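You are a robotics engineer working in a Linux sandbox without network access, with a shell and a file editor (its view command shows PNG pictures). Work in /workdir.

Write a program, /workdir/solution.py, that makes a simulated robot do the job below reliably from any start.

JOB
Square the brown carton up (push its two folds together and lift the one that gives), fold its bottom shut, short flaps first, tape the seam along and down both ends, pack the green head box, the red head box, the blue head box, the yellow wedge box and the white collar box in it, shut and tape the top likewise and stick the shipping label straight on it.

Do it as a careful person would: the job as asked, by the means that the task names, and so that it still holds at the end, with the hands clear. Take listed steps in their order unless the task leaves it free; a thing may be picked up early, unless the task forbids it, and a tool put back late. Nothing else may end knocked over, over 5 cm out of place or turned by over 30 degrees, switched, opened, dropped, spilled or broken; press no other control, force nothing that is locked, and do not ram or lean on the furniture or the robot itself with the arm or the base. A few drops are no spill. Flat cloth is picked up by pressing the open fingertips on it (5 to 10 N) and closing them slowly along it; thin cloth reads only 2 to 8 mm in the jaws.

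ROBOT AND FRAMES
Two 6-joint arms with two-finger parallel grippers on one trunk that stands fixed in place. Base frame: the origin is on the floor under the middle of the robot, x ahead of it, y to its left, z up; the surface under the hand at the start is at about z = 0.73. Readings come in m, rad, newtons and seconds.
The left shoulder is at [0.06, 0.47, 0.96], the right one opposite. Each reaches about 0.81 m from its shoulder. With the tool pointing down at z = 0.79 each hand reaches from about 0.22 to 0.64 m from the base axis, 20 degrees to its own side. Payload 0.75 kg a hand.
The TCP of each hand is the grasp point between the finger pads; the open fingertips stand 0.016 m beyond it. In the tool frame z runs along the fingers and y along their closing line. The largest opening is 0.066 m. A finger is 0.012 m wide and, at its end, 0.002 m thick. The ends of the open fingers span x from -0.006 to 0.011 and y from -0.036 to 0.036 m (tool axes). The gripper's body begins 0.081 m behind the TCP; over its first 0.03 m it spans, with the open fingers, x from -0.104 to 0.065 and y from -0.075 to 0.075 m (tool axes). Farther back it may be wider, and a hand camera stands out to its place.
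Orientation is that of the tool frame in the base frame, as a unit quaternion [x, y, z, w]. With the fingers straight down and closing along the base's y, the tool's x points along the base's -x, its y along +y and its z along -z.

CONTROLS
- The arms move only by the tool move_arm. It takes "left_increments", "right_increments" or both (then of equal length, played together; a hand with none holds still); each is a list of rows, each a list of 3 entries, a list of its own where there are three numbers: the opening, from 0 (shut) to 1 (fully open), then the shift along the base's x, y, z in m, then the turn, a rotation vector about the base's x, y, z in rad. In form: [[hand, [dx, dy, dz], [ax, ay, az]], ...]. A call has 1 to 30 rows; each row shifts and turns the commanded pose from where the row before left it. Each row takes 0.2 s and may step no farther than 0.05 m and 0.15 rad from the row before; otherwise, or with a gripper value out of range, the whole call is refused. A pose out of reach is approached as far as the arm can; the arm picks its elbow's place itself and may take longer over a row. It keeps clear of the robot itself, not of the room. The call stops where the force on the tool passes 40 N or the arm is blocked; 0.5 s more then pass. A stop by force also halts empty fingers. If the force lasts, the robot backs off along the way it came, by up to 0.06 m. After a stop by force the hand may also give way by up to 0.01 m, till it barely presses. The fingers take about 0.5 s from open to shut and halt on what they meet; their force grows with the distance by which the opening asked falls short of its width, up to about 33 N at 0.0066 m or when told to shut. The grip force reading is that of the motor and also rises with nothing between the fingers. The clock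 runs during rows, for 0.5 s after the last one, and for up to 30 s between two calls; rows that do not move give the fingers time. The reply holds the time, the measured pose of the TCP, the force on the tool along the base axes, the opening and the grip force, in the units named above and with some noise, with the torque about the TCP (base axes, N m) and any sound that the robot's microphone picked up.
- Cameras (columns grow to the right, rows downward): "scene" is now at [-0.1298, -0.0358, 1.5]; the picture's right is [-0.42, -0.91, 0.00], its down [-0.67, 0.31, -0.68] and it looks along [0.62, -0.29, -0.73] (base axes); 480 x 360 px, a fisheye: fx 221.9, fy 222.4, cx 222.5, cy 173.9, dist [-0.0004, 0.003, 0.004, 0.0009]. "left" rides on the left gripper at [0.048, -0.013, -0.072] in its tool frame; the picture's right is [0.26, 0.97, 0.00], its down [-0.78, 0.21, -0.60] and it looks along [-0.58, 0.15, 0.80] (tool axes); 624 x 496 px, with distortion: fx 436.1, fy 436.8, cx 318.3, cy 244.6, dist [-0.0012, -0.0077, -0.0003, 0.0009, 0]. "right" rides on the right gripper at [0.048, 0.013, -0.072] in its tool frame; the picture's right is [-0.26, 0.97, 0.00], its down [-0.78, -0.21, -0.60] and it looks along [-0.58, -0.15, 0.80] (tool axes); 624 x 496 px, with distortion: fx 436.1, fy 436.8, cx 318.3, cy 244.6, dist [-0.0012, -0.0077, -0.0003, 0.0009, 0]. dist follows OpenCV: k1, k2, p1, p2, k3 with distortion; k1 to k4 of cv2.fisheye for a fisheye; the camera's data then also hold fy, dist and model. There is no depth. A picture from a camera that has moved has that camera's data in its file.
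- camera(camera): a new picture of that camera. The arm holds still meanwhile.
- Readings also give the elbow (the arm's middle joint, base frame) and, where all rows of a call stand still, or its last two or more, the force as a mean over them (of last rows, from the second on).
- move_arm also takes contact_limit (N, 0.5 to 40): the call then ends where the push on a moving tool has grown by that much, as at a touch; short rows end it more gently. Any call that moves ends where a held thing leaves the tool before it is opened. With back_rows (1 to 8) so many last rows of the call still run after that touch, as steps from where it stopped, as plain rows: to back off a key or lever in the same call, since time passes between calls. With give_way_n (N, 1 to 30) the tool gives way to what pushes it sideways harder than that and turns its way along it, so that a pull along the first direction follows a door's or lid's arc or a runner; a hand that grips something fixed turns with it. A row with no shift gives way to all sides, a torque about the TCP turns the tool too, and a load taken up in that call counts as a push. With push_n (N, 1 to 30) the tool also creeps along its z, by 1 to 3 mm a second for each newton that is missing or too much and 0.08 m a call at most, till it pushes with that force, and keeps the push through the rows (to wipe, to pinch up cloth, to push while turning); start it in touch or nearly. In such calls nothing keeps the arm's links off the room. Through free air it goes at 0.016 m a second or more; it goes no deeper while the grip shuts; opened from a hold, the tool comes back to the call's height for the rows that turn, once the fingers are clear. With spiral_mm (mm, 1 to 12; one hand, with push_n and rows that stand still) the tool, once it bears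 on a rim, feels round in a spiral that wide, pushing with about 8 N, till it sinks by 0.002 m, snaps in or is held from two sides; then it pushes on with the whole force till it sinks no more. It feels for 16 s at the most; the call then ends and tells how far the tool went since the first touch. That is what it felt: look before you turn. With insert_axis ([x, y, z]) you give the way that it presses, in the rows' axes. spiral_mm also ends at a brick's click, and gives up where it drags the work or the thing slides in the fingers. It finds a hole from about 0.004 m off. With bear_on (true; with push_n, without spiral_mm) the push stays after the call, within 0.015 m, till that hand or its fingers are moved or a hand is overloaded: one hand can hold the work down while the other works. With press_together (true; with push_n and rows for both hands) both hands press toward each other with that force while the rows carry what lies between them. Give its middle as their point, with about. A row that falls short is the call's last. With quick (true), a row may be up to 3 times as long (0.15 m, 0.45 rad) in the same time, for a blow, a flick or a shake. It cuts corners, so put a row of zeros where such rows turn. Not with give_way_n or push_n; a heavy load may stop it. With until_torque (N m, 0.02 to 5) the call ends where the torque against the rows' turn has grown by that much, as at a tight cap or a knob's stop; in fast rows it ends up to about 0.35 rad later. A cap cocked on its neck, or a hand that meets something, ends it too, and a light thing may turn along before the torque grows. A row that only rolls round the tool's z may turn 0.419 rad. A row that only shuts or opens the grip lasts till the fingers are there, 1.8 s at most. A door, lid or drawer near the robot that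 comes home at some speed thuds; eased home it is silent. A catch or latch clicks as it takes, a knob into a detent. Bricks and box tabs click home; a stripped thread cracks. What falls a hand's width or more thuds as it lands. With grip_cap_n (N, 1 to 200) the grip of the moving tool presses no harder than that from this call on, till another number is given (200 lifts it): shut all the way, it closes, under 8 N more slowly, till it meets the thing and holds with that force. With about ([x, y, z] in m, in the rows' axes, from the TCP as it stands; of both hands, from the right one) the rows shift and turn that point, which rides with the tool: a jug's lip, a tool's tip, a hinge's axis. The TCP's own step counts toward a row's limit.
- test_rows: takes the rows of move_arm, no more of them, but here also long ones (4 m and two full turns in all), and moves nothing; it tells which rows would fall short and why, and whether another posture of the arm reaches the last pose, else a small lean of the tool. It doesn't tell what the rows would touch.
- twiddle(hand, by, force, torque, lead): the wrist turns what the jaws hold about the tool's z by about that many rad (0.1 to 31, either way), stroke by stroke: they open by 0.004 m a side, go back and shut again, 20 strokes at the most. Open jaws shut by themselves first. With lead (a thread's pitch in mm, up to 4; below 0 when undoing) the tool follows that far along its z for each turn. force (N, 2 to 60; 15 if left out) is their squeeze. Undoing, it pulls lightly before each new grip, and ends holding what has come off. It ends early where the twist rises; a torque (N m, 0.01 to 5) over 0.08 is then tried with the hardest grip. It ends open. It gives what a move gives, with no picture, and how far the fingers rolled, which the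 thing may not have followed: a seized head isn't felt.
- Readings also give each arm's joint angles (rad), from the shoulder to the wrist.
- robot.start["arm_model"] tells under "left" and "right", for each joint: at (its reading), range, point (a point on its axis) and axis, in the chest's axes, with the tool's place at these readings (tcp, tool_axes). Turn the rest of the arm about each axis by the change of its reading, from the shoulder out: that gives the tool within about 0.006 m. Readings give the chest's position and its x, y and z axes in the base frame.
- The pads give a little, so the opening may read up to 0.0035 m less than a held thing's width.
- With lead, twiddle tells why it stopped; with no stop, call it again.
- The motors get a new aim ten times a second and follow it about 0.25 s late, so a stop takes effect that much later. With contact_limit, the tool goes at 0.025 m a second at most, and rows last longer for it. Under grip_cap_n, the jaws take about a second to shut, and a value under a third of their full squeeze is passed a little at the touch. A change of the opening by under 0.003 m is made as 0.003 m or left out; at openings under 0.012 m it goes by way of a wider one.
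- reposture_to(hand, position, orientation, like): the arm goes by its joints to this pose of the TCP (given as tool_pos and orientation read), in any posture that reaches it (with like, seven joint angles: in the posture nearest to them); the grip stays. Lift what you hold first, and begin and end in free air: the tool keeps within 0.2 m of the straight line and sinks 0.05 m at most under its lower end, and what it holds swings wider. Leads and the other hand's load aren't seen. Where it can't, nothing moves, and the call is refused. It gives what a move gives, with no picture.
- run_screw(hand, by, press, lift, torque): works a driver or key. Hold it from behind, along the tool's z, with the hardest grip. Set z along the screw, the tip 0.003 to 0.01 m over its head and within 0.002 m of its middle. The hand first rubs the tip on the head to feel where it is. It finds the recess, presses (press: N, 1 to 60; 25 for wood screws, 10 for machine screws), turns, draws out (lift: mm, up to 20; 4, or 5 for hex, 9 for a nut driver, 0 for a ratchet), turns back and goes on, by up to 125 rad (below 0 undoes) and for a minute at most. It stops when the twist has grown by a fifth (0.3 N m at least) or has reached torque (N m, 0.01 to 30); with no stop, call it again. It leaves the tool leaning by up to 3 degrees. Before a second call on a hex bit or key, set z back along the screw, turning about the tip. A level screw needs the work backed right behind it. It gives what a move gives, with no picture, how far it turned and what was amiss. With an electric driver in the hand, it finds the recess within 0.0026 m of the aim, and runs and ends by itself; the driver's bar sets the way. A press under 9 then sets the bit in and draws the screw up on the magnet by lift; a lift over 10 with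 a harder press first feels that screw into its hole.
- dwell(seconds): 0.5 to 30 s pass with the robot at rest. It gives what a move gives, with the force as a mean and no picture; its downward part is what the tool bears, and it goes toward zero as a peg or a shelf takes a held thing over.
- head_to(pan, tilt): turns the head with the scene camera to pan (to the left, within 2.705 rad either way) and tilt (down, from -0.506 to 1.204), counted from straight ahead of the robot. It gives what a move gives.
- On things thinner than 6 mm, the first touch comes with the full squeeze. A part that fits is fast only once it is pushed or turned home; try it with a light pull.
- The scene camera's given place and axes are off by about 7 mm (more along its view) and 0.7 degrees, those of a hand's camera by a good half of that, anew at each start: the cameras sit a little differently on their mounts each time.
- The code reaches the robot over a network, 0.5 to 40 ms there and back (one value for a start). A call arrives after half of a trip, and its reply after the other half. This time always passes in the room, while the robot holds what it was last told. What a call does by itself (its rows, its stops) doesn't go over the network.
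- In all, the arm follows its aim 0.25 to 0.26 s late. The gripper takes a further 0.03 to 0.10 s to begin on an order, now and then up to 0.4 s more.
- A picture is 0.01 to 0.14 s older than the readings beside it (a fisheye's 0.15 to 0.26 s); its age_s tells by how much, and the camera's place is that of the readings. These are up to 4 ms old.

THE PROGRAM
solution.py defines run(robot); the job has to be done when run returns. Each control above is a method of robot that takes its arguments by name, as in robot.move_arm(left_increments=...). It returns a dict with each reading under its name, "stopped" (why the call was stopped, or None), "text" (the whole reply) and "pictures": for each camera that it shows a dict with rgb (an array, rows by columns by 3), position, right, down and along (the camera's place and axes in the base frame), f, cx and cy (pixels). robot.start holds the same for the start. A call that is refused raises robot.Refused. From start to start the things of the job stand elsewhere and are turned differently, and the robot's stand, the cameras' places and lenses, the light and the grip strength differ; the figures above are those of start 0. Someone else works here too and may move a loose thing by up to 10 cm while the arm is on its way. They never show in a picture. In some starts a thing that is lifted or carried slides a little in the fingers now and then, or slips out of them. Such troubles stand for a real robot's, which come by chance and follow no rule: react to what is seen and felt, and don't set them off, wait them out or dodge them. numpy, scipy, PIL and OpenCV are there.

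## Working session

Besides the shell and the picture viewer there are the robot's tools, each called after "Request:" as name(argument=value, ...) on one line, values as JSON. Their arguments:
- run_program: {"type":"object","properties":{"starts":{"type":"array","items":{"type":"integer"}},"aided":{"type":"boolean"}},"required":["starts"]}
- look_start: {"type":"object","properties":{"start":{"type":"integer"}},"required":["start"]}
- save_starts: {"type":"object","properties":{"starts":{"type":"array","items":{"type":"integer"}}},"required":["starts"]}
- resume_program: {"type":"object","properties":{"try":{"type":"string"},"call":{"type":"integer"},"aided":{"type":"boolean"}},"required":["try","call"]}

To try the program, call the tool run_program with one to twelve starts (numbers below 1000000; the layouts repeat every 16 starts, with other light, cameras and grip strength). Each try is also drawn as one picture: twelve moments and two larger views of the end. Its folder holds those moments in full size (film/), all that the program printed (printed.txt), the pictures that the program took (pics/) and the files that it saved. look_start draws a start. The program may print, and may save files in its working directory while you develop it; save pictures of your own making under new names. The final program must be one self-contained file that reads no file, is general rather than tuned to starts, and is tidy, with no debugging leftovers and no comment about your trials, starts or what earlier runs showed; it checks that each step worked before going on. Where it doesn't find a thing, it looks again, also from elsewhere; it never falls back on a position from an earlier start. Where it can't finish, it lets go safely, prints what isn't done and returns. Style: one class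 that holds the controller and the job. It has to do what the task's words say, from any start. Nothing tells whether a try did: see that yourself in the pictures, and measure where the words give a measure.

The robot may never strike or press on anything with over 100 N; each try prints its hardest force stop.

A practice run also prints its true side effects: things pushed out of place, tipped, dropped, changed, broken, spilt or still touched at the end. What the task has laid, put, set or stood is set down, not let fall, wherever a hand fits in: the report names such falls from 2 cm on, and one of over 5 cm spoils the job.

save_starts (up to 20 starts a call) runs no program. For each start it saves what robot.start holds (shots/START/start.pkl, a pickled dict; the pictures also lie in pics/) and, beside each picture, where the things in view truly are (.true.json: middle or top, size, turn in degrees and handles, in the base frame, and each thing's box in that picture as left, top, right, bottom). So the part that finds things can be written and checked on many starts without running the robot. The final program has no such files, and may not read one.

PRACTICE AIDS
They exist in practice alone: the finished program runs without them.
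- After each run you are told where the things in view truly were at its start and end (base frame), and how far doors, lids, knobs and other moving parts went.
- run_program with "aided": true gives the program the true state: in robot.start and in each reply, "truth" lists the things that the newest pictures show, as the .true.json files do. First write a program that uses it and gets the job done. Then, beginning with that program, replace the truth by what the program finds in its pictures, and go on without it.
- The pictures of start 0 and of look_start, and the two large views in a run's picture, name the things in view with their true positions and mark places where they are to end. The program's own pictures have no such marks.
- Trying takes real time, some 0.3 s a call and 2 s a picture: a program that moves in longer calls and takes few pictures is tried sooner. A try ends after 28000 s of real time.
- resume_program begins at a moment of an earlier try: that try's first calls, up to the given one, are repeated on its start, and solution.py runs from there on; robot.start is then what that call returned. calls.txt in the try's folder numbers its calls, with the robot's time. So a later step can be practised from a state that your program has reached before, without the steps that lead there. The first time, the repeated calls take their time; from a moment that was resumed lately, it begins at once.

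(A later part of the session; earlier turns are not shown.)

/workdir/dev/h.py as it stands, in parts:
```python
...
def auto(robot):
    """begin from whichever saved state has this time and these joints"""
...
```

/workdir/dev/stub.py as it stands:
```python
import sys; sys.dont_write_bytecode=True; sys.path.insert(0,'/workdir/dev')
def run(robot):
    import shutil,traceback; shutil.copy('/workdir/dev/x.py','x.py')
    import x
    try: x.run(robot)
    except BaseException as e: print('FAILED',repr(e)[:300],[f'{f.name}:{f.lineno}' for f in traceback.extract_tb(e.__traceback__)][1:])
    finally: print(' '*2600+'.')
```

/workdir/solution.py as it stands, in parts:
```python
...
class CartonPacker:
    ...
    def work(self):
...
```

```bash
cd /workdir && cat src/50_see.py src/90_label.py src/85_pack.py
```

```text
    # Seeing.

    def look(self, camera):
        picture = self.robot.camera(camera=camera)['pictures'][camera]
        zoom = 2 if camera == 'scene' else 1
        view = {'camera': camera, 'model': picture['model'], 'dist': picture['dist'],
                'rgb': cv2.resize(picture['rgb'].astype(np.float32), None, fx=zoom, fy=zoom),
                'focal': np.array([picture['f'], picture['fy']]) * zoom,
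                'middle': (np.array([picture['cx'], picture['cy']]) + .5) * zoom - .5,
                'read': pose(picture['position'], np.column_stack([picture[k] for k in ('right', 'down', 'along')]))}
        if camera != 'scene':
            q = self.joints(camera)
            view['read'] = inverse(forward(camera, q)) @ view['read']
            view['joints'] = q + self.error(camera, q) - self.offsets[camera]
        view['pose'] = camera_pose(view, self.offsets.get(camera), self.mounts[camera])
        if camera in self.mats:
            self.classify(view)
        return view

    def classify(self, view):
        """Adds the colours to a view, and the pixels in which the robot itself may be in the way."""
        camera = view['camera']
        view['colours'] = colour_maps(view, self.mats[camera])
        blind = np.zeros(view['rgb'].shape[:2], np.uint8)
        for hand in HANDS:
            points, radii = arm_balls(hand, self.joints(hand) + self.offsets[hand], hand_balls(self.width(hand)))
            depths = (points - view['pose'][:3, 3]) @ view['pose'][:3, 2]
            for pixel, depth, radius in zip(project(view, view['pose'], points), depths, radii):
                if hand != camera and depth > .05 and np.abs(pixel).max() < 3000:
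                    cv2.circle(blind, pixel.astype(int).tolist(), int(view['focal'][0] * (radius + .015) / depth), 1, -1)
        dark, plain = (np.uint8(view['colours'][name] > .5) for name in ('dark', 'plain'))
        if camera == 'scene':
            blind |= cv2.dilate(paint(view, contours(view, view['pose'], [PLINTH], .1)), disc(6))
            blind &= cv2.dilate(cv2.morphologyEx(dark | plain, cv2.MORPH_OPEN, disc(2)), disc(3))
        else:
            blind = cv2.dilate(cv2.morphologyEx(dark, cv2.MORPH_OPEN, disc(6)), disc(2))
        view['blind'] = blind.astype(np.float32)

    def peer(self, hand, point, distance=.25):
        """Takes a hand's camera to where it looks at a point as steeply as it can; returns that view."""
        toward = bearing(point - SHOULDER[hand])
        poses = [eye_at(hand, point, distance, aim(toward + turn, tilt)) for tilt in (-5, 10, 25) for turn in (0, 30, -30)]
        self.grip[hand] = 1.
        self.go(hand, max(poses, key=lambda frame: min(self.ease(hand, [frame], self.obstacles(), JAW), .15)))
        return self.look(hand)

    def carton_pose(self, place, corner):
        """The carton's middle; its x runs along the long walls to the left."""
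        if self.lying:
            return lying_pose(place, corner)
        return flat(place, TABLE + HEIGHT / 2 + (FLAP if self.lower[0] < 45 else .002))

    def rim(self):
        return shifted(self.carton_pose(self.places['carton'], self.corner), UP * HEIGHT / 2)

    def layers(self, name, place):
        """How a thing looks that lies at a place."""
        if name == 'carton':
            parts = carton_parts(self.corner, self.upper, self.lower)
            return [('brown', placed(self.carton_pose(place, self.corner), parts))]
        if name == 'gun':
            return gun_layers(flat(place) @ STANCES[self.stance])
        return feeder_layers(place) if name == 'label' else box_layers(name, self.sizes[name], place)

    def outline(self, name, place):
        frame = flat(place)
        parts = [part for _, parts in self.layers(name, place) for part in placed(inverse(frame), parts)]
        return bounds(frame, parts + placed(STANCES[self.stance], [GUN_HEAD] * (name == 'gun')))

    def obstacles(self, *ignored):
        return FURNITURE + [self.outline(name, place) for name, place in self.places.items() if name not in ignored]

    def without_lookalikes(self, view, name):
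        confusing = name == 'white' and 'label' in self.places
        return hidden(view, self.layers('label', self.places['label'])[1][1]) if confusing else view

    def spot(self, view, name):
        """Seeks a thing all over the table in one view; returns its place or None."""
        colour, height, inner, outer, middle, headings = SIGNS[name]
        view = self.without_lookalikes(view, name)

        def model(place):
            return self.layers(name, place)

        found = []
        for blob in blobs(view, colour, TABLE + height, inner, outer, 5):
            trials = [np.r_[blob - rz(h)[:2, :2] @ middle, h] for h in headings]
            place = search([view], model, max(trials, key=lambda p: match(view, model(p))), (inner / 2, inner / 2, 15), 3)
            place = fit([view], model, place, (.01, .01, 10))[0]
            found.append((match(view, model(place)), place))
        score, place = max(found, key=lambda item: item[0], default=(0, None))
        return place if score > .5 else None

    def refind(self, view, name, within=.15):
        """Corrects a thing's place by one view; tells whether the thing was seen."""
        def model(place):
            return self.layers(name, place)

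        view = self.without_lookalikes(view, name)
        place = search([view], model, self.places[name], (.012, .012, 9), 3)
        place = fit([view], model, place, (.01, .01, 10))[0]
        score = match(view, model(place))
        other = self.spot(view, name) if score < .9 else None
        if other is not None and np.hypot(*(other - place)[:2]) < within and match(view, model(other)) > score + .03:
            place, score = other, match(view, model(other))
        if score > .55:
            self.places[name] = place
        return score > .55

    def see_stance(self, view, name):
        """Finds from near by on which of its faces a box lies."""
        def trial(size, turn):
            model = partial(box_layers, name, size)
            start = self.places[name] + np.r_[ray[:2] / ray[2] * (size[2] - self.sizes[name][2]) / 2, turn]
            place, _, (edges,) = fit([view], model, search([view], model, start, (.015, .015, 20)), (.01, .01, 10), (20, 12, 7, 4, 3))
            points = sum(len(polygon) for polygon, *_ in contours(view, view['pose'], model(place)[0][1], .006))
            return match(view, model(place)) + .5 * edges / (points + 1), size, place

        view, (length, width, height) = self.without_lookalikes(view, name), BOXES[name]
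        ray = view['pose'][:3, 3] - apply(flat(self.places[name]), UP * self.sizes[name][2] / 2)
        others = {(length, width, height), (length, height, width), (width, height, length)} - {self.sizes[name]}
        score, size, place = max((trial(size, turn) for size in others for turn in range(0, 180, 30)), key=lambda t: t[0])
        print('#stance', name, round(trial(self.sizes[name], 0)[0], 2), round(score, 2), size)
        if score > max(trial(self.sizes[name], 0)[0] + .08, 1.1):
            self.sizes[name], self.places[name] = size, place

    def seek(self, name):
        """Looks for a thing with the head, then with each hand, till it is found."""
        for hand, point in [(None, None), ('scene', None), *LOOKOUTS]:
            if hand == 'scene':
                self.park()
            elif hand:
                self.park(OTHER[hand])
            view = self.peer(hand, np.r_[point, TABLE], .4) if point else self.look('scene')
            if name in self.places:
                if self.refind(view, name, within=1):
                    return
            elif (place := self.spot(view, name)) is not None:
                self.places[name] = place
                return
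        raise RuntimeError(f'the {TITLES[name]} is not to be seen')

    def see_carton(self, doubt=.015, corner=2., flaps=0., views=None):
        """Measures the carton's place, corner and upper long flaps, given how far each may be from what is expected."""
        def model(x):
            return [('brown', placed(self.carton_pose(x[:3], x[3]), carton_parts(x[3], x[4:], self.lower)))]

        views = views or [self.look('scene')]
        if self.packed:
            others = [CONTENTS] if self.seat is None else placed(self.seat, [slab((.15, .11, .002), UP * HEIGHT / 2)])
            views = [hidden(view, placed(self.carton_pose(self.places['carton'], self.corner), others)) for view in views]
        if self.lower[0] > 45:  # the taped bottom keeps it square
            self.corner, corner = 90., 0.
        spread = np.r_[doubt, doubt, min(doubt * 400, 25), corner, flaps, 0, flaps, 0]
        x = search(views, model, np.r_[self.places['carton'], self.corner, self.upper], spread, 3)
        x = np.where(spread, fit(views, model, x, spread + 1e-3)[0], x)
        self.places['carton'], self.corner, self.upper = x[:3], x[3], x[4:]
        return match(views[0], model(x))

    def check_carton(self, failure):
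        """Measures the standing carton where it should be, and if it is not there, all round."""
        if self.see_carton() < .8:
            self.inspect_carton(failure)

    def inspect_carton(self, failure):
        """Finds the standing carton and how its long flaps stand, with the head and from its left end."""
        if self.see_carton() < .8:
            self.park()
            any(self.see_carton(doubt, corner=6) > .75 for doubt in (.06, .015, .14, .015))
        self.grip['left'] = 1.
        ends = [eye_at('left', self.rim()[:3, 3], .33, self.rim()[:3, :3] @ aim(180 + turn, 28)) for turn in (0, -20, 20, -45, 45)]
        ends.append(PARKED['left'])
        self.go('left', max(ends, key=lambda frame: min(self.ease('left', [frame], self.obstacles(), JAW), .02)))
        views, loose = [self.look('scene'), self.look('left')], not self.taped.any()
        for doubt, flaps in (.05, 45), (.02, 30):
            self.see_carton(doubt, flaps=flaps * loose, views=views)
        if loose:
            self.upper[[0, 2]] = [SPRUNG_BACK if angle > 38 else angle for angle in self.upper[[0, 2]]]
        require(self.see_carton(.008, views=views) > .75, failure)

    def calibrate(self, views):
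        """Fits the joints' offsets, the cameras' mounts and the things' places to the views, all at once."""
        names = [name for name in ('carton', *BOXES) if name in self.places]
        cameras = [*HANDS, 'scene']
        mount = [.004] * 3 + [.007] * 3
        spread = np.r_[np.tile(np.radians([1, 1, 1, 3, 2, 3]), 2), mount, mount, [.007] * 3 + [.012] * 3,
                       np.tile([.0008] * 3 + [.003] * 3, len(views)), np.tile([.03, .03, 15], len(names))]
        start = np.r_[np.zeros(30 + 6 * len(views)), np.concatenate([self.places[name] for name in names])]

        def places(x):
            return dict(zip(names, x[-3 * len(names):].reshape(-1, 3)))

        def model(x):
            return [layer for name, place in places(x).items() for layer in self.layers(name, place)]

        def poses(x):
            rows = x[:30 + 6 * len(views)].reshape(-1, 6)
            return [nudged(camera_pose(view, rows[cameras.index(view['camera'])], rows[2 + cameras.index(view['camera'])]),
                           own * (view['camera'] != 'scene')) for view, own in zip(views, rows[5:])]

        x, _, counts = fit(views, model, start, spread, (70, 50, 30, 18, 10, 6, 4, 3), poses)
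        self.offsets = dict(zip(HANDS, x[:12].reshape(2, 6)))
        self.mounts = dict(zip(cameras, x[12:30].reshape(3, 6)))
        self.places.update(places(x))
        for view, camera in zip(views, poses(x)):
            view['pose'] = camera
        for hand in HANDS:
            self.goal[hand] = self.tool(hand)
        return counts

    # The label. Its x leads away from the loose end, which is pinched with the jaws one above the other.

    @staticmethod
    def pinches(label, yaw, roll, stops):
        """Tool poses for a label's pose; a stop tells how far back and up the pinch is, and how it is pitched."""
        return [label @ tip_at((-.04 - back, -.015 * sin(yaw), up), ry(pitch / cos(yaw)) @ aim(yaw, 90, roll))
                for back, up, pitch in stops]

    def label_ways(self, place, carton):
        """Ways to take the label and to lay it on a flap of the carton, the least oblique first."""
        top, standing = flat(carton, self.rim()[2, 3]), [self.outline('carton', carton)]
        others = self.obstacles('carton', 'label')
        for yaw, hand, pitch, roll in product((0, 10, -10, 20, -20, 30, -30, 40, -40), HANDS[::-1], (14, 20), (90, -90)):
            taking = self.pinches(flat(place, TABLE + FEEDER[2]), yaw, roll, [(*stop, pitch) for stop in PEELING])
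            if self.ease(hand, taking, others + standing, .03, room=.006) > .03:
                for turn, side in product((0, 180), (-1, 1)):
                    seat = pose(Y * side * .034, rz(turn))
                    laying = self.pinches(top @ seat, yaw, roll, LAYING)
                    if self.ease(hand, laying, others + [self.outline('label', place)], .01, room=.006) > .03:
                        yield hand, yaw, roll, taking, seat

    def make_way_for_label(self):
        """Pushes the carton aside if it keeps both hands from the label; returns a way to take that."""
        for _ in range(3):
            carton = self.places['carton']
            trials = [np.r_[apply(flat(carton), -X * shift)[:2], carton[2]] for shift in (0, .09, .12, .14)]
            ends = [apply(flat(trial), [(-LENGTH / 2, y, .03) for y in np.linspace(-WIDTH / 2, WIDTH / 2, 5)]) for trial in trials]
            ways = [next(self.label_ways(self.places['label'], trial), None)
                    if trial is trials[0] or distances(end, self.obstacles('carton')).min() > .015 else None
                    for trial, end in zip(trials, ends)]
            require(any(ways), 'the label cannot be reached')
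            best = min(range(4), key=lambda k: abs(ways[k][1]) + 25 * (k > 0) if ways[k] else 999)
            if best == 0:
                return ways[0]
            self.nudge(trials[best])
        raise RuntimeError('the carton could not be pushed out of the way')

    def see_label(self, seat):
        """How well the label is seen on the carton, and its shift and turn from its seat."""
        def model(x):
            return [('paper', placed(self.rim() @ seat @ flat(x, .002), [slab((*LABEL, .0002))]))]

        view = self.look('scene')
        x = search([view], model, np.zeros(3), (.02, .02, 15), 3)
        x = fit([view], model, x, (.01, .01, 10))[0]
        print('#label', round(match(view, model(x)), 2), (x * (1000, 1000, 1)).round(1))
        return match(view, model(x)), x

    def take_label(self):
        """Peels the label off the feeder and holds it over the carton; returns the hand."""
        for _ in range(4):
            self.park()
            self.seek('label')
            hand = self.make_way_for_label()[0]
            self.park(OTHER[hand])
            self.refind(self.peer(hand, apply(flat(self.places['label']), (-.02, 0, FEEDER[2])), .22), 'label')
            ways = self.label_ways(self.places['label'], self.places['carton'])
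            way = next((way for way in ways if way[0] == hand), None)
            if way is None:
                continue
            _, yaw, roll, (before, pinch, *peeling), seat = way
            print('#way', hand, yaw, roll, seat[1, 3], seat[0, 0])
            self.grip[hand] = .5
            self.go(hand, before, room=.012)
            self.settle(hand)
            self.glide({hand: pinch}, speed=.05)
            self.settle(hand, tries=2)
            self.jaws(hand, 0)
            if not self.move({hand: peeling}, speed=.04):
                self.held[hand] = 'label', yaw, roll, seat
                label = inverse(self.pinches(pose(), yaw, roll, [(0, 0, 0)])[0])
                self.load[hand] = np.array([[*apply(label, (x, y, -.006 - .2 * (x + .02))), .028]
                                            for x in (-.02, .03) for y in (-.02, .02)])
                self.go(hand, self.pinches(self.rim() @ seat, yaw, roll, LAYING)[0], room=.015)
                if match(self.look('scene'), self.layers('label', self.places['label'])[:1]) < .35:
                    return hand
            self.let_go(hand, JAW)
        raise RuntimeError('the label could not be taken')

    def lay_label(self):
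        """Lays the label on a top flap, and again if it is seen to lie askew."""
        hand = next((hand for hand in HANDS if self.held[hand]), None) or self.take_label()
        _, yaw, roll, seat = self.held[hand]
        aimed = self.rim() @ seat
        for attempt in range(3):
            above, *down, out = self.pinches(aimed, yaw, roll, LAYING)
            self.glide({hand: above})
            self.settle(hand, within=.003, tries=2)
            self.glide({hand: down}, speed=.04)
            REP('laid')
            score, off = self.see_label(seat)
            if score < .5 or attempt == 2 or np.linalg.norm(off / (.02, .008, 3)) < 1:
                break
            self.glide({hand: down[::-1] + [above]}, speed=.04)
            aimed = aimed @ inverse(flat(off, 0))
        self.glide({hand: shifted(down[-1], -UP * .007)}, speed=.03)
        self.let_go(hand, .008)
        self.seat = seat
        self.glide({hand: [shifted(blend(down[-1], out, .6), -UP * .007), out, shifted(out, UP * .06)]}, speed=.04)

    def stick_label(self):
        if self.seat is None:
            self.lay_label()
        MARK('label laid')
        score, off = self.see_label(self.seat)
        require(score > .5, 'the label does not lie on the carton')
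        label, hand = self.rim() @ self.seat @ flat(off, 0), 'right'

        def fingers(x, up=.001):
            return tip_at(apply(label, (x, 0, up)), aim(self.places['carton'][2], 10))

        self.park('left')
        self.grip[hand] = .04 / JAW
        for end in (.05, -.05):
            self.go(hand, fingers(0, .02))
            self.settle(hand, within=.003, tries=1)
            self.touch(hand, fingers(0), doubt=.012)
            self.glide({hand: self.goal[hand]}, push_n=7, wait=4)
            REP('pressed')
            self.glide({hand: shifted(self.goal[hand], label[:3, 0] * end)}, speed=.025, push_n=7, wait=2)
            REP('smoothed')
            self.lift_off(hand)
        self.park()
        self.see_carton(doubt=.006)
        score, off = self.see_label(self.seat)
        require(score > .5 and abs(off[2]) < 8, 'the label does not lie straight on the carton')

    # Packing.

    def stowing(self, hand, name):
        """The poses by which a hand takes a box down into the carton."""
        _, lane, lean, under = LANES[name]
        rim, side = self.rim(), np.sign(lean)
        edge = side * self.sizes[name][1] / 2
        end = (rim @ pose((HAND_LANE, lane - edge, under + .005 - HEIGHT), rx(lean))
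               @ pose((0, edge, GRIP_HEIGHTS[name]), aim(90 + 90 * SIDE[hand], PACKING_TILT)))

        def over(height, tilt):
            return shifted(end, UP * (TABLE + height - end[2, 3]) - rim[:3, 1] * side * .015) @ turned(ry(-tilt))

        return [over(.205, 12), over(.13, 4), over(.08 + under, 0), shifted(end, UP * .012), end]

    def see_packed(self, hand, name):
        """Tells whether a box lies in the carton."""
        def model(place):
            return box_layers(name, self.sizes[name], place, TABLE + .007 + under)

        left, lane, _, under = LANES[name]
        middle = apply(self.rim(), (left, lane, under + .035 - HEIGHT))
        self.grip[hand] = 1.
        self.go(hand, eye_at(hand, middle, .29, self.rim()[:3, :3] @ aim(90 + 90 * SIDE[hand], -5)), room=.015)
        view, place = self.look(hand), np.r_[middle[:2], self.places['carton'][2]]
        place = search([view], model, place, (.025, .025, 20))
        print('#packed', name, round(match(view, model(place)), 2), (apply(inverse(self.rim()), [*place[:2], 0])[:2] * 1000).round())
        return match(view, model(place)) > .35

    def pack(self, name):
        if name in self.packed:
            return
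        for attempt in range(4):
            hand = self.pick(name, lambda place: self.packing_grips(name, place))
            if hand:
                break
            require(attempt < 3 and self.free_up(name), f'the {TITLES[name]} cannot be reached')
        above, *entry, end = self.stowing(hand, name)
        self.go(hand, above, room=.015)
        self.settle(hand, within=.003, tries=2)
        self.glide({hand: entry}, speed=.1)
        self.settle(hand, tries=2)
        REP('low')
        self.glide({hand: shifted(end, -UP * .002)}, speed=.04)
        self.let_go(hand, self.sizes[name][1] + .008)
        REP('open')
        self.glide({hand: [shifted(end, UP * .04), entry[0], above]}, speed=.1)
        require(self.see_packed(hand, name), f'the {TITLES[name]} is not to be seen in the carton')
        self.packed.append(name)
```

```bash
cd /workdir && cat dev/h.py; sed -n 1,110p src/30_vis.py | cut -c1-170
```

```text
"""development harness for the real program"""
import pickle, os, time, glob, traceback, numpy as np, cv2
import warnings; warnings.filterwarnings("ignore")
import real; from real import *
import harness
from harness import load
np.set_printoptions(precision=3,suppress=True,linewidth=200)
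NAMES={'green':'green head box','red':'red head box','blue':'blue head box','yellow':'yellow wedge box','white':'white collar box','label':'shipping label','carton':'brown carton','gun':'red tape gun'}
f=lambda v,k=1000:' '.join(f'{x*k:.0f}' for x in v)
LIMIT=1900; STOP=99
class Enough(BaseException): pass
class Rec(harness.Rec):
    def __getattr__(s,name):
        if name=='Refused': return s.r.Refused
        fn=getattr(s.r,name)
        def call(**kw):
            r=fn(**kw); s.n+=1
            if r.get('time_s',0)>LIMIT: print('FAILED time limit'); raise Enough()
            if 'truth' in r: s.truth=r['truth']
            pickle.dump((s.n,name,kw,r),s.f); s.f.flush()
            if r.get('stopped') and 'contact_limit' not in kw: print(f'   [{s.n}] stopped:',r['stopped'][:110])
            for k in r:
                if 'out of reach' in k: print(f'   [{s.n}]',k[:10],'SHORT',str(r[k])[:90])
            if r.get('heard'): print(f'   [{s.n}] heard',r['heard'])
            return r
        return call
def true_place(R,k):
    t=R.T().get(NAMES[k])
    if t and k=='carton': print('   ',tcarton(R,R.J))
    if t: return np.r_[(t['handles'][0] if k=='gun' else t['centre'])[:2],t['yaw']+{'carton':180,'label':90}.get(k,0)]
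def err(R,J,k):
    t=true_place(R,k); p=J.places.get(k)
    return '?' if t is None or p is None else f'{(p[0]-t[0])*1000:.0f},{(p[1]-t[1])*1000:.0f},{wrap(p[2]-t[2],180 if k in BOXES else 360):.0f}'
def tcarton(R,J):
    try: C,sh,fl=harness.true_carton(R)
    except Exception: return 'true?'
    x=C[:3,0]*np.sign(C[1,0]); hd=np.degrees(np.arctan2(x[1],x[0])); E=J.carton_pose(J.places['carton'],J.corner)
    up='b' if C[2,2]<0 else 't'; sh=90 if sh is None else sh
    tilt=np.degrees(np.arccos(min(1,np.abs(C[2,:3]).max())))
    return f"true({f(C[:3,3])} h{hd:.0f} c{sh:.0f} t{tilt:.0f}) {up}[{' '.join(f'{fl[w+up]:.0f}' if w+up in fl else '?' for w in ('brfl' if (C[:3,1]@rz(hd)[:,1])<0 else 'frbl'))}] err({f(E[:3,3]-C[:3,3])} h{J.places['carton'][2]-hd:.0f}) est c{J.corner:.0f} [{f(J.upper,1)}]"
def show(view,layers,gain=1.3):
    im=np.clip(view['rgb'][...,::-1]*gain,0,255).astype(np.uint8).copy(); im[view['blind']>0]//=2; im[...,2][view['blind']>0]+=50
    for c,parts in layers:
        for poly,*_ in contours(view,view['pose'],parts,.02): cv2.polylines(im,[np.round(np.clip(poly,-9000,9000)*16).astype(np.int32)],True,(0,255,0),1,shift=4)
    return im
DRY=False
def begin(robot,run=None,n=None):
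    R=Rec(robot); R.J=J=CartonPacker(R); t0=time.time()
    if run:
        p=sorted(glob.glob(f'/workdir/runs/{run}*/state_{n}.pkl'),key=len)[0]; J.__dict__.update(pickle.load(open(p,'rb'))); R.n=n
        if np.ndim(J.taped)==0: J.taped=np.full(6,bool(J.taped))
    def mark(name=''):
        pickle.dump({k:v for k,v in J.__dict__.items() if k!='robot' and not callable(v)},open(f'state_{R.n}.pkl','wb')); print(f'== {name} @{R.n} t={J.reply.get("time_s")} real={time.time()-t0:.0f}')
        if name.startswith(f'step {STOP} '): raise Enough()
    def rep(tag='',hands=HANDS):
        print(R.n,tag,*[f"{h[0].upper()}({f(apply(J.tool(h),TIP))}) e({f(-J.miss(h)[:3])}) F({f(J.reply[h+'_wrist_force'],1)}) w{J.width(h)*1000:.0f}" for h in hands],'|',gunrep(R,J) if len(J.load['right'])>9 else tcarton(R,J))
    see=J.see_carton
    def see_carton(*a,**k):
        m=see(*a,**k); print(R.n,'see',f'{m:.2f}',tcarton(R,J)); return m
    J.see_carton=see_carton
    seeg=J.see_gun
    def see_gun(*a):
        m=seeg(*a); print(R.n,'see gun',gunrep(R,J),'in hand',f(difference(GUN_GRIP,inverse(J.in_hand))[:3]),f(difference(GUN_GRIP,inverse(J.in_hand))[3:],57.3)); return m
    J.see_gun=see_gun
    ref=J.refind
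    def refind(view,name,**k):
        ok=ref(view,name,**k)
        if view['camera']!='scene' or not ok or name=='carton': print(R.n,'refind',name,view['camera'],ok,f(J.places[name][:2]),round(J.places[name][2]),'err',err(R,J,name))
        return ok
    J.refind=refind
    if DRY:
        robot.bind(J); J.see_stance=J.see_gun=J.see_carton=lambda *a,**k:1.; J.look=lambda c:None; J.refind=lambda v,n,**k:True
        def touch(hand,expected,*a,**k): J.glide({hand:expected}); return 0.
        J.touch=touch
    real.REP=rep; real.MARK=mark; real.TRACE=lambda e:print('   at',R.n,[f'{f.name}:{f.lineno}' for f in traceback.extract_tb(e.__traceback__)][1:])
    return R,J,mark,rep
def gunrep(R,J):
    try: G=harness.true_gun(R,J.tool('right')@J.in_hand)
    except Exception: G=None
    if G is None: return 'gun?'
    W=J.rim()
    try: C=harness.true_carton(R)[0]; x=C[:3,0]*np.sign(C[1,0]); W=pose(C[:3,3]+UP*.048,rz(bearing(x)))
    except Exception: pass
    E=J.tool('right')@J.in_hand; g=inverse(W)@G
    return f"roller({f(apply(g,ROLLER))}) psi{np.degrees(np.arctan2(g[0,0],-g[2,0])):.0f} ax({f(g[:3,2],100)}) est-true({f(W[:3,:3].T@(apply(E,ROLLER)-apply(G,ROLLER)))}) held({f((inverse(G)@J.tool('right'))[:3,3])} a{f(difference(turned(aim(0)),inverse(G)@J.tool('right'))[3:],57.3)})"
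def boxes(R,J):
    for k in BOXES:
        t=R.T().get(NAMES[k])
        if t and t['centre'][0]<.42 and abs(t['centre'][1]+.075)<.12: print('    ',k,f(apply(inverse(J.rim()),t['centre'])),round(wrap(t['yaw']-J.places['carton'][2],180)),t['tilt'])
def ends(J):
    W=J.rim(); J.grip['left']=J.grip['right']=1
    J.go('left',eye_at('left',apply(W,(.11,0,-.02)),.2,W[:3,:3]@aim(180,25))); J.look('left')
    J.go('right',eye_at('right',apply(W,(-.11,0,-.02)),.2,W[:3,:3]@aim(0,25))); J.look('right')
_plan=real.plan
def plan_(start,goal,gap,room):
    a,b=gap(start),gap(goal)
    if min(a,b)<-.003: print('#gap',f'{a*1e3:.0f} {b*1e3:.0f}',[f'{f.name}:{f.lineno}' for f in traceback.extract_stack() if 'real' in f.filename][-3:-1])
    return _plan(start,goal,gap,room)
real.plan=plan_
def auto(robot):
    """begin from whichever saved state has this time and these joints"""
    import re
    t=robot.start['time_s']
    if not t: return begin(robot)
    for p in sorted(glob.glob('/workdir/runs/*/printed.txt'))[::-1]:
        for n,tt in re.findall(r'^==.*@(\d+) t=([\d.]+)',open(p).read(),re.M):
            if abs(float(tt)-t)<3:
                s=pickle.load(open(os.path.dirname(p)+f'/state_{n}.pkl','rb'))
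                if all(np.abs(np.array(s['reply'][h+'_joint angles'])-robot.start[h+'_joint angles']).max()<.004 for h in HANDS):
                    print('from',p,n); return begin(robot,os.path.basename(os.path.dirname(p)),int(n))


# Vision. A view is a picture with its camera's data; a layer is a colour's name with the parts that have it.

def project(view, camera, points):
    c, d = apply(inverse(camera), points), view['dist']
    if view['model'] == 'fisheye':
        r = np.hypot(c[:, 0], c[:, 1]) + 1e-12
        t = np.arctan2(r, c[:, 2])
        xy = c[:, :2] * (t * (1 + d[0] * t ** 2 + d[1] * t ** 4 + d[2] * t ** 6 + d[3] * t ** 8) / r)[:, None]
    else:
        u, v = (c[:, :2] / np.maximum(c[:, 2:], 1e-3)).T
        r2 = np.minimum(u * u + v * v, 2.)
        k = 1 + d[0] * r2 + d[1] * r2 ** 2 + d[4] * r2 ** 3
        bend = np.clip([2 * d[2] * u * v + d[3] * (r2 + 2 * u * u), d[2] * (r2 + 2 * v * v) + 2 * d[3] * u * v], -.1, .1)
        xy = np.column_stack([u * k, v * k]) + bend.T
    return xy * view['focal'] + view['middle']


def sample(image, pixels):
    return map_coordinates(image, [pixels[..., 1], pixels[..., 0]], order=1)


def disc(radius):
    return cv2.getStructuringElement(cv2.MORPH_ELLIPSE, (2 * radius + 1,) * 2)


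def chroma(view):
    """Logarithms of red over blue, of green over both, and of the brightness."""
    r, g, b = np.log(cv2.GaussianBlur(view['rgb'], (0, 0), .8) + 4).transpose(2, 0, 1)
    return np.array([r - b, g - (r + b) / 2, np.maximum(np.maximum(r, g), b)])


def table_grid(step, height):
    x, y = np.mgrid[.15:.72:step, -.9:.48:step]
    return np.dstack([x, y, np.full(x.shape, height)])


def mat_colour(views):
    """The chroma of the mat, which is the bluest large patch on the table."""
    found = []
    for view in views:
        pixels = project(view, view['pose'], table_grid(.005, TABLE)[10:-20, 45:-31].reshape(-1, 3))
        found.append(np.column_stack([sample(channel, pixels) for channel in chroma(view)]))
    found = np.vstack(found)
    found = found[found[:, 2] > np.percentile(found[found[:, 2] > 0, 2], 75) - .8]
    mat = np.percentile(found, 15, axis=0)
    for _ in range(5):
        mat = np.median(found[np.abs(found[:, 0] - mat[0]) < .08], axis=0)
    return mat


def left_edge(view, mat):
    """How far the table reaches to the left."""
    grid = table_grid(.005, TABLE)[30:90]
    pixels = project(view, view['pose'], grid.reshape(-1, 3))
    warm, green, bright = (sample(channel, pixels).reshape(grid.shape[:2]) for channel in chroma(view) - mat[:, None, None])
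    on_top = cv2.morphologyEx(np.uint8((np.abs(warm) < .12) & (np.abs(green) < .1) & (bright > -.8)), cv2.MORPH_OPEN, disc(2))
    return np.percentile((grid[..., 1] * on_top).max(1), 40)


def colour_maps(view, mat):
    """For each colour, how surely each pixel has it."""
    warm, green, bright = chroma(view) - mat[:, None, None].astype(np.float32)
    yellowish = green - np.maximum(.16, .28 * warm - .15)
    reddish = -green - .1 * warm - .03
    neutral = ((warm - .15) / .15, (.55 - warm) / .15, (.15 - np.abs(green)) / .1)
    tests = {'brown': ((warm - .58) / .3, -reddish / .1, -yellowish / .1),
             'tape': ((warm - 1.1) / .2, -reddish / .1, -yellowish / .1),
             'yellow': ((warm - .8) / .4, yellowish / .1),
             'red': ((warm - .65) / .4, reddish / .15),
             'green': ((green - .25) / .25, (.65 - warm) / .2),
             'blue': ((-.2 - warm) / .2,),
             'plain': ((warm - .1) / .15, *neutral[1:]),
             'white': (*neutral, (bright + .45) / .3),
             'paper': (*neutral, (bright - .2) / .3),
             'grey': ((warm - .1) / .15, *neutral[1:], (np.abs(bright + .1) - .3) / .2),
             'dark': ((warm + .1) / .1, (1. - warm) / .2, (.2 - np.abs(green)) / .1, (-.65 - bright) / .2)}
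    maps = {name: np.clip(.5 + np.minimum.reduce(terms), 0, 1) for name, terms in tests.items()}
    for name in (*BOXES, 'paper'):  # closes the gaps that the lettering leaves
        maps[name] = cv2.morphologyEx(maps[name], cv2.MORPH_CLOSE, disc(4))
    maps['gun'] = np.minimum(maps['red'] + maps['brown'], 1)
    return maps


def contours(view, camera, parts, step):
    """Each part's outline as a polygon whose points lie at a share of the way between two numbered corners."""
    found, first = [], 0
    for part in parts:
        local = apply(inverse(camera), part)
        if local[:, 2].min() > .02:
            ring = cv2.convexHull((local[:, :2] / local[:, 2:]).astype(np.float32), returnPoints=False).ravel()
            after = np.roll(ring, -1)
            counts = np.maximum(1, np.linalg.norm(part[ring] - part[after], axis=1) / step).astype(int)
            a, b, n = np.repeat(ring, counts), np.repeat(after, counts), np.repeat(counts, counts)
            share = (np.arange(len(n)) - np.repeat(np.cumsum(counts) - counts, counts)) / n
            polygon = project(view, camera, part[a] + share[:, None] * (part[b] - part[a]))
            found.append((polygon, a + first, b + first, share + .5 / n))
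        first += len(part)
    return found


def paint(view, outlines):
    mask = np.zeros(view['rgb'].shape[:2], np.uint8)
    for polygon, *_ in outlines:
        cv2.fillConvexPoly(mask, np.round(np.clip(polygon, -9000, 9000) * 16).astype(np.int32), 1, shift=4)
    return mask


def hidden(view, parts, rim=0):
```

```bash
cd /workdir && cp solution.py dev/batch104.py && cat > dev/x.py <<'E'
from h import *
import h, faulthandler
def run(robot):
    fh=open('fh.txt','w'); faulthandler.enable(fh); faulthandler.dump_traceback_later(45,repeat=True,file=fh)
    h.STOP=1; h.LIMIT=420
    R,J,mark,rep=auto(robot)
    try: J.work(0)
    except Enough: pass
E
cp dev/stub.py solution.py; cut -c1-100 runs/104_start118/calls.txt | wc -l
```

```text
314
```

Request:
run_program(starts=[114,118], aided=true)

```text
start 114: the program ran to its end; ended at 176 s after 99 calls; force stops 0; side effects: none; picture: runs/105_start114/film.png
truly, at the start (base frame, m): brown carton middle [0.359, -0.201, 0.732], turned -106.0 degrees; green head box middle [0.277, -0.02, 0.745], turned -10.0 degrees; brown carton inside top [0.318, -0.19, 0.808], turned -106.0 degrees; red head box middle [0.249, 0.096, 0.746], turned 74.0 degrees; blue head box middle [0.425, 0.232, 0.747], turned 42.0 degrees; yellow wedge box middle [0.349, 0.128, 0.745], turned 24.0 degrees; white collar box middle [0.393, 0.036, 0.744], turned -47.0 degrees; shipping label middle [0.579, -0.057, 0.805], turned -120.0 degrees; brown carton left wall middle [0.368, -0.167, 0.738], turned to 2.0 degrees (shut 90.0, open 0.0); brown carton left bottom flap middle [0.289, -0.145, 0.738], turned to 0.0 degrees (shut 90.0, open 0.0); brown carton left top flap middle [0.448, -0.19, 0.738],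 turned to 0.0 degrees (shut 90.0, open 0.0); brown carton front bottom flap middle [0.276, -0.178, 0.732], turned to 0.0 degrees (shut 90.0, open 0.0); brown carton front top flap middle [0.442, -0.224, 0.732], turned to 0.0 degrees (shut 90.0, open 0.0); brown carton back wall middle [0.318, -0.345, 0.741], turned to 178.0 degrees (shut 90.0, open 0.0); brown carton back bottom flap middle [0.235, -0.322, 0.741], turned to 0.0 degrees (shut 90.0, open 0.0); brown carton back top flap middle [0.401, -0.369, 0.741], turned to 0.0 degrees (shut 90.0, open 0.0)
truly, at the end (base frame, m): brown carton middle [0.337, -0.167, 0.732], turned -92.0 degrees; green head box middle [0.557, 0.299, 0.745], turned -1.0 degrees; brown carton inside top [0.295, -0.165, 0.808], turned -92.0 degrees; red head box middle [0.253, 0.248, 0.746], turned 59.0 degrees; blue head box middle [0.425, 0.232, 0.747], turned 42.0 degrees; white collar box middle [0.555, 0.17, 0.744], turned -61.0 degrees; shipping label middle [0.579, -0.057, 0.805], turned -120.0 degrees; brown carton left bottom flap middle [0.256, -0.129, 0.738], turned to 0.3 degrees (shut 90.0, open 0.0); brown carton back wall middle [0.332, -0.316, 0.741], turned to 178.0 degrees (shut 90.0, open 0.0); brown carton left wall middle [0.338, -0.132, 0.738], turned to 2.0 degrees (shut 90.0, open 0.0); brown carton front bottom flap middle [0.251, -0.164, 0.732], turned to 0.0 degrees (shut 90.0, open 0.0); brown carton back top flap middle [0.418, -0.319, 0.741], turned to 0.0 degrees (shut 90.0, open 0.0); brown carton back bottom flap middle [0.245, -0.313, 0.741], turned to 0.0 degrees (shut 90.0, open 0.0); brown carton front top flap middle [0.423, -0.17, 0.732], turned to 0.1 degrees (shut 90.0, open 0.0); brown carton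 left top flap middle [0.42, -0.134, 0.738], turned to 0.0 degrees (shut 90.0, open 0.0); label feeder middle [0.601, -0.07, 0.767], turned -120.0 degrees
truly, parts that move: brown carton left wall turns from 90 (shut) to 0 (open) degrees: 2 at the start, 2 to 2 on the way, 2 at the end; brown carton left bottom flap turns from 90 (shut) to 0 (open) degrees: 0 at the start, 0 to 0.3 on the way, 0.3 at the end; brown carton left top flap turns from 90 (shut) to 0 (open) degrees: 0 at the start, 0 to 0 on the way, 0 at the end; brown carton front bottom flap turns from 90 (shut) to 0 (open) degrees: 0 at the start, 0 to 0 on the way, 0 at the end; brown carton front top flap turns from 90 (shut) to 0 (open) degrees: 0 at the start, 0 to 0.1 on the way, 0.1 at the end; brown carton back wall turns from 90 (shut) to 0 (open) degrees: 178 at the start, 178 to 178 on the way, 178 at the end; brown carton back bottom flap turns from 90 (shut) to 0 (open) degrees: 0 at the start, 0 to 0 on the way, 0 at the end; brown carton back top flap turns from 90 (shut) to 0 (open) degrees: 0 at the start, 0 to 0 on the way, 0 at the end
                                                                                                                                                                                                                                                                                                                                                                                                                                                                                                                                                                                                                                                                                                                                                                                                                                                                                                                                                                                                                                                                                                                                                                                                                                                                                                           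                                                                                                                                                                                                                                                                                                                                                                                                                                                                                                                                                                                                                                                                                                                                                                                                                                                                                                                                                                                                                                                                                                                                                                                                                                                                                       .

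start 118: the program ran to its end; ended at 226 s after 117 calls; force stops 0; side effects: none; picture: runs/105_start118/film.png
truly, at the start (base frame, m): brown carton middle [0.41, -0.281, 0.732], turned -117.0 degrees; green head box middle [0.397, -0.031, 0.745], turned 93.0 degrees; brown carton inside top [0.373, -0.262, 0.808], turned -117.0 degrees; red head box middle [0.267, -0.078, 0.746], turned 22.0 degrees; blue head box middle [0.327, 0.14, 0.747], turned -103.0 degrees; yellow wedge box middle [0.44, 0.062, 0.745], turned 8.0 degrees; white collar box middle [0.475, 0.172, 0.744], turned -130.0 degrees; shipping label middle [0.619, -0.128, 0.805], turned -129.0 degrees; brown carton back top flap middle [0.42, -0.454, 0.741], turned to 0.0 degrees (shut 90.0, open 0.0); brown carton back wall middle [0.343, -0.415, 0.741], turned to 178.0 degrees (shut 90.0, open 0.0); brown carton front top flap middle [0.487, -0.32, 0.732], turned to 0.0 degrees (shut 90.0, open 0.0); brown carton left top flap middle [0.5, -0.286, 0.738], turned to 0.0 degrees (shut 90.0, open 0.0); brown carton left wall middle [0.426, -0.25, 0.738], turned to 2.0 degrees (shut 90.0, open 0.0); brown carton back bottom flap middle [0.266, -0.376, 0.741], turned to 0.0 degrees (shut 90.0, open 0.0); brown carton front bottom flap middle [0.333, -0.242, 0.732], turned to 0.0 degrees (shut 90.0, open 0.0); brown carton left bottom flap middle [0.352, -0.213, 0.738], turned to 0.0 degrees (shut 90.0, open 0.0)
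truly, at the end (base frame, m): brown carton middle [0.345, -0.136, 0.732], turned -90.0 degrees; green head box middle [0.579, 0.213, 0.745], turned 90.0 degrees; brown carton inside top [0.303, -0.137, 0.808], turned -90.0 degrees; red head box middle [0.561, -0.386, 0.746], turned -119.0 degrees; blue head box middle [0.379, 0.241, 0.747], turned -89.0 degrees; yellow wedge box middle [0.533, 0.085, 0.745], turned -30.0 degrees; shipping label middle [0.619, -0.128, 0.805], turned -129.0 degrees; brown carton back wall middle [0.345, -0.286, 0.741], turned to 178.0 degrees (shut 90.0, open 0.0); brown carton left bottom flap middle [0.262, -0.101, 0.738], turned to 0.4 degrees (shut 90.0, open 0.0); brown carton left wall middle [0.345, -0.101, 0.738], turned to 2.0 degrees (shut 90.0, open 0.0); brown carton back top flap middle [0.431, -0.286, 0.741], turned to 0.0 degrees (shut 90.0, open 0.0); brown carton front bottom flap middle [0.259, -0.137, 0.732], turned to 0.0 degrees (shut 90.0, open 0.0); brown carton back bottom flap middle [0.259, -0.286, 0.741], turned to 0.0 degrees (shut 90.0, open 0.0); brown carton right bottom flap middle [0.263, -0.322, 0.734], turned to -0.0 degrees (shut 90.0, open 0.0); brown carton front top flap middle [0.431, -0.136, 0.732], turned to 0.0 degrees (shut 90.0, open 0.0); brown carton left top flap middle [0.427, -0.101, 0.738], turned to 0.2 degrees (shut 90.0, open 0.0)
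truly, parts that move: brown carton back top flap turns from 90 (shut) to 0 (open) degrees: 0 at the start, 0 to 0 on the way, 0 at the end; brown carton back wall turns from 90 (shut) to 0 (open) degrees: 178 at the start, 178 to 178 on the way, 178 at the end; brown carton front top flap turns from 90 (shut) to 0 (open) degrees: 0 at the start, 0 to 0 on the way, 0 at the end; brown carton left top flap turns from 90 (shut) to 0 (open) degrees: 0 at the start, 0 to 0.4 on the way, 0.2 at the end; brown carton left wall turns from 90 (shut) to 0 (open) degrees: 2 at the start, 2 to 2 on the way, 2 at the end; brown carton back bottom flap turns from 90 (shut) to 0 (open) degrees: 0 at the start, 0 to 0 on the way, 0 at the end; brown carton front bottom flap turns from 90 (shut) to 0 (open) degrees: 0 at the start, 0 to 0 on the way, 0 at the end; brown carton left bottom flap turns from 90 (shut) to 0 (open) degrees: 0 at the start, 0 to 0.4 on the way, 0.4 at the end
                                                                                                                                                                                                                                                                                                                                                                                                                                                                                                                                                                                                                                                                                                                                                                                                                                                                                                                                                                                                                                                                                                                                                                                                                                                                                                                                                                                                                                                                      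                                                                                                                                                                                                                                                                                                                                                                                                                                                                                                                                                                                                                                                                                                                                                                                                                                                                                                                                                                                                                                                                                                                            .
```

```bash
cd /workdir && for s in 114 118; do echo "--- $s"; cut -c1-150 runs/105_start$s/printed.txt | grep -v '^ *\.$' | head -60; grep -c Timeout runs/105_start$s/fh.txt; sed -n 27,34p runs/105_start$s/calls.txt;  done; sed -n 27,34p runs/104_start118/calls.txt
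```

```text
--- 114
#edge 0.375
    true(359 -124 732 h0 c90 t0) t[? ? ? ?] err(-16 -138 4 h75) est c2 [0 0 0 0]
29 refind carton scene True 362 -190 75 err 3,11,1
== step 0 finding the things @29 t=65.6 real=91
32 refind yellow left True 350 137 25 err 1,9,1
#stance yellow 1.47 0.96 (0.07, 0.03, 0.04)
40 refind blue scene False 423 245 44 err -2,13,2
#gap 28 -18 ['set_aside:1292', 'pick:1206']
47 refind red left True 248 109 75 err -1,13,1
#stance red 1.34 0.0 (0.033, 0.033, 0.098)
60 refind white left True 394 45 134 err 1,9,1
#stance white 1.46 1.04 (0.045, 0.028, 0.08)
76 refind green left True 280 -11 171 err 3,9,1
#stance green 1.31 0.79 (0.03, 0.03, 0.092)
83 refind white scene False 555 185 120 err 0,15,1
    true(359 -124 732 h0 c90 t0) t[? ? ? ?] err(-16 -138 4 h75) est c2 [0 0 0 0]
92 refind carton scene True 362 -190 75 err 3,11,1
97 dragged L(296 -76 735) e(24 -18 -6) F(5 -4 10) w0 R(342 -276 743) e(3 -11 -2) F(-6 -10 17) w0 | true(340 -251 736 h84 c2 t0) b[0 ? 0 0] err(3 -11 -
    true(334 -242 737 h88 c2 t0) b[0 ? 0 0] err(4 10 -0 h1) est c2 [0 0 0 0]
99 refind carton scene True 340 -156 89 err 3,11,1
== step 1 laying the things out @99 t=176.4 real=240
                                                                                                                                                      
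5
27 60.6 s camera
28 65.6 s move_arm
29 71.7 s camera
30 75.1 s move_arm
31 79.7 s move_arm
32 79.7 s camera
33 81.8 s move_arm
34 82.5 s move_arm
--- 118
#edge 0.31
    true(377 -348 736 h63 c2 t0) b[0 ? ? ?] err(-5 -3 -0 h-1) est c2 [0 0 0 0]
29 refind carton scene True 406 -284 63 err -4,-3,-0
== step 0 finding the things @29 t=64.5 real=89
32 refind blue left True 329 136 76 err 2,-4,-1
#stance blue 1.34 0.84 (0.035, 0.035, 0.104)
41 refind white scene False 477 169 49 err 2,-3,-1
48 refind yellow left True 395 98 5 err -0,-4,-1
#stance yellow 1.33 0.96 (0.07, 0.03, 0.04)
50 refind yellow left True 394 98 5 err -1,-4,-1
#stance yellow 1.46 0.98 (0.07, 0.03, 0.04)
56 refind white scene False 477 169 49 err 2,-3,-1
64 refind green left True 395 -34 92 err -2,-3,-1
#stance green 1.41 0.61 (0.03, 0.03, 0.092)
80 refind red right True 265 -80 21 err -2,-2,-1
#stance red 1.33 0.95 (0.033, 0.033, 0.098)
    true(377 -348 736 h63 c2 t0) t[? ? 0 ?] err(-5 -3 -0 h-1) est c2 [0 0 0 0]
94 refind carton scene True 406 -284 63 err -4,-3,-0
98 dragged L(293 551 1032) e(-3 1 -1) F(1 0 -1) w54 R(500 -154 738) e(23 -8 -3) F(-0 -6 12) w0 | true(360 -279 736 h73 c2 t0) t[-0 ? 0 0] err(11 -71 -
    true(376 -128 732 h0 c90 t0) t[? ? ? ?] err(-25 -151 4 h74) est c2 [0 0 0 0]
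102 refind carton scene True 372 -207 74 err -4,-2,-1
106 dragged L(293 551 1032) e(-4 2 -1) F(0 -0 0) w54 R(456 -47 738) e(22 -2 -3) F(-1 -6 11) w0 | true(344 -198 736 h84 c2 t0) t[-0 ? 0 0] err(7 -81 -0
    true(349 -49 732 h0 c90 t0) t[? ? ? ?] err(-11 -153 4 h84) est c2 [0 0 0 0]
110 refind carton scene True 346 -128 84 err -3,-2,-1
115 dragged L(288 -57 739) e(16 1 -2) F(-2 12 11) w0 R(343 -259 742) e(4 6 -3) F(1 2 10) w0 | true(347 -212 736 h88 c2 t0) t[0 ? 0 ?] err(-9 10 -0 h-4
    true(345 -211 736 h90 c2 t0) t[0 ? 0 0] err(-5 -3 -0 h-1) est c2 [0 0 0 0]
117 refind carton scene True 341 -139 90 err -4,-3,-0
== step 1 laying the things out @117 t=226.3 real=317
                                                                                                                                                      
7
27 59.5 s camera
28 64.5 s move_arm
29 69.6 s camera
30 72.8 s move_arm
31 77.4 s move_arm
32 77.4 s camera
33 79.4 s move_arm
34 80.1 s move_arm
27 59.1 s camera
28 64.1 s move_arm
29 69.4 s camera
30 72.8 s move_arm
31 77.3 s move_arm
32 77.3 s camera
33 79.6 s move_arm
34 80.3 s move_arm
```

```bash
cd /workdir && cat runs/105_start114/fh.txt | cut -c1-120 | head -60; ls -la --time-style=full-iso runs/104_start114 runs/104_start114/pics | tail -22
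```

```text
Timeout (0:00:45)!
Thread 0x00007f1bd6cee780 (most recent call first):
  File "/workdir/dev/h.py", line 17 in call
  File "/workdir/dev/real.py", line 740 in play
  File "/workdir/dev/real.py", line 895 in send
  File "/workdir/dev/real.py", line 876 in go
  File "/workdir/dev/real.py", line 1116 in park
  File "/workdir/dev/real.py", line 1127 in survey
  File "/workdir/dev/real.py", line 2344 in attempt
  File "/workdir/dev/real.py", line 2360 in work
  File "/workdir/dev/x.py", line 7 in run
  File "solution.py", line 5 in run
  File "<frozen runpy>", line 88 in _run_code
  File "<frozen runpy>", line 203 in _run_module_as_main
Timeout (0:00:45)!
Thread 0x00007f1bd6cee780 (most recent call first):
  File "/workdir/dev/real.py", line 525 in find_edges
  File "/workdir/dev/real.py", line 561 in fit
  File "/workdir/dev/real.py", line 986 in spot
  File "/workdir/dev/real.py", line 1147 in survey
  File "/workdir/dev/real.py", line 2344 in attempt
  File "/workdir/dev/real.py", line 2360 in work
  File "/workdir/dev/x.py", line 7 in run
  File "solution.py", line 5 in run
  File "<frozen runpy>", line 88 in _run_code
  File "<frozen runpy>", line 203 in _run_module_as_main
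Timeout (0:00:45)!
Thread 0x00007f1bd6cee780 (most recent call first):
  File "/workdir/dev/h.py", line 17 in call
  File "/workdir/dev/real.py", line 740 in play
  File "/workdir/dev/real.py", line 793 in move
  File "/workdir/dev/real.py", line 800 in glide
  File "/workdir/dev/real.py", line 1228 in pick
  File "/workdir/dev/real.py", line 1292 in set_aside
  File "/workdir/dev/real.py", line 1337 in <genexpr>
  File "/workdir/dev/real.py", line 1337 in free_up
  File "/workdir/dev/real.py", line 1343 in clear_work_area
  File "/workdir/dev/real.py", line 2219 in lay_out
  File "/workdir/dev/real.py", line 2344 in attempt
  File "/workdir/dev/real.py", line 2360 in work
  File "/workdir/dev/x.py", line 7 in run
  File "solution.py", line 5 in run
  File "<frozen runpy>", line 88 in _run_code
  File "<frozen runpy>", line 203 in _run_module_as_main
Timeout (0:00:45)!
Thread 0x00007f1bd6cee780 (most recent call first):
  File "/workdir/dev/h.py", line 17 in call
  File "/workdir/dev/real.py", line 740 in play
-rw-r--r-- 1 agent agent    278 1970-01-01 00:00:00.000000000 +0000 011_right.json
-rw-r--r-- 1 agent agent 393112 1970-01-01 00:00:00.000000000 +0000 011_right.png
-rw-r--r-- 1 agent agent    280 1970-01-01 00:00:00.000000000 +0000 013_right.json
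-rw-r--r-- 1 agent agent 401507 1970-01-01 00:00:00.000000000 +0000 013_right.png
-rw-r--r-- 1 agent agent    278 1970-01-01 00:00:00.000000000 +0000 016_right.json
-rw-r--r-- 1 agent agent 403249 1970-01-01 00:00:00.000000000 +0000 016_right.png
-rw-r--r-- 1 agent agent    278 1970-01-01 00:00:00.000000000 +0000 019_right.json
-rw-r--r-- 1 agent agent 394393 1970-01-01 00:00:00.000000000 +0000 019_right.png
-rw-r--r-- 1 agent agent    279 1970-01-01 00:00:00.000000000 +0000 021_right.json
-rw-r--r-- 1 agent agent 391997 1970-01-01 00:00:00.000000000 +0000 021_right.png
-rw-r--r-- 1 agent agent    278 1970-01-01 00:00:00.000000000 +0000 025_left.json
-rw-r--r-- 1 agent agent 434000 1970-01-01 00:00:00.000000000 +0000 025_left.png
-rw-r--r-- 1 agent agent    280 1970-01-01 00:00:00.000000000 +0000 028_left.json
-rw-r--r-- 1 agent agent 442037 1970-01-01 00:00:00.000000000 +0000 028_left.png
-rw-r--r-- 1 agent agent    280 1970-01-01 00:00:00.000000000 +0000 031_left.json
-rw-r--r-- 1 agent agent 431320 1970-01-01 00:00:00.000000000 +0000 031_left.png
-rw-r--r-- 1 agent agent    279 1970-01-01 00:00:00.000000000 +0000 034_left.json
-rw-r--r-- 1 agent agent 426347 1970-01-01 00:00:00.000000000 +0000 034_left.png
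-rw-r--r-- 1 agent agent    279 1970-01-01 00:00:00.000000000 +0000 036_left.json
-rw-r--r-- 1 agent agent 426417 1970-01-01 00:00:00.000000000 +0000 036_left.png
-rw-r--r-- 1 agent agent    275 1970-01-01 00:00:00.000000000 +0000 039_scene.json
-rw-r--r-- 1 agent agent 212382 1970-01-01 00:00:00.000000000 +0000 039_scene.png
```

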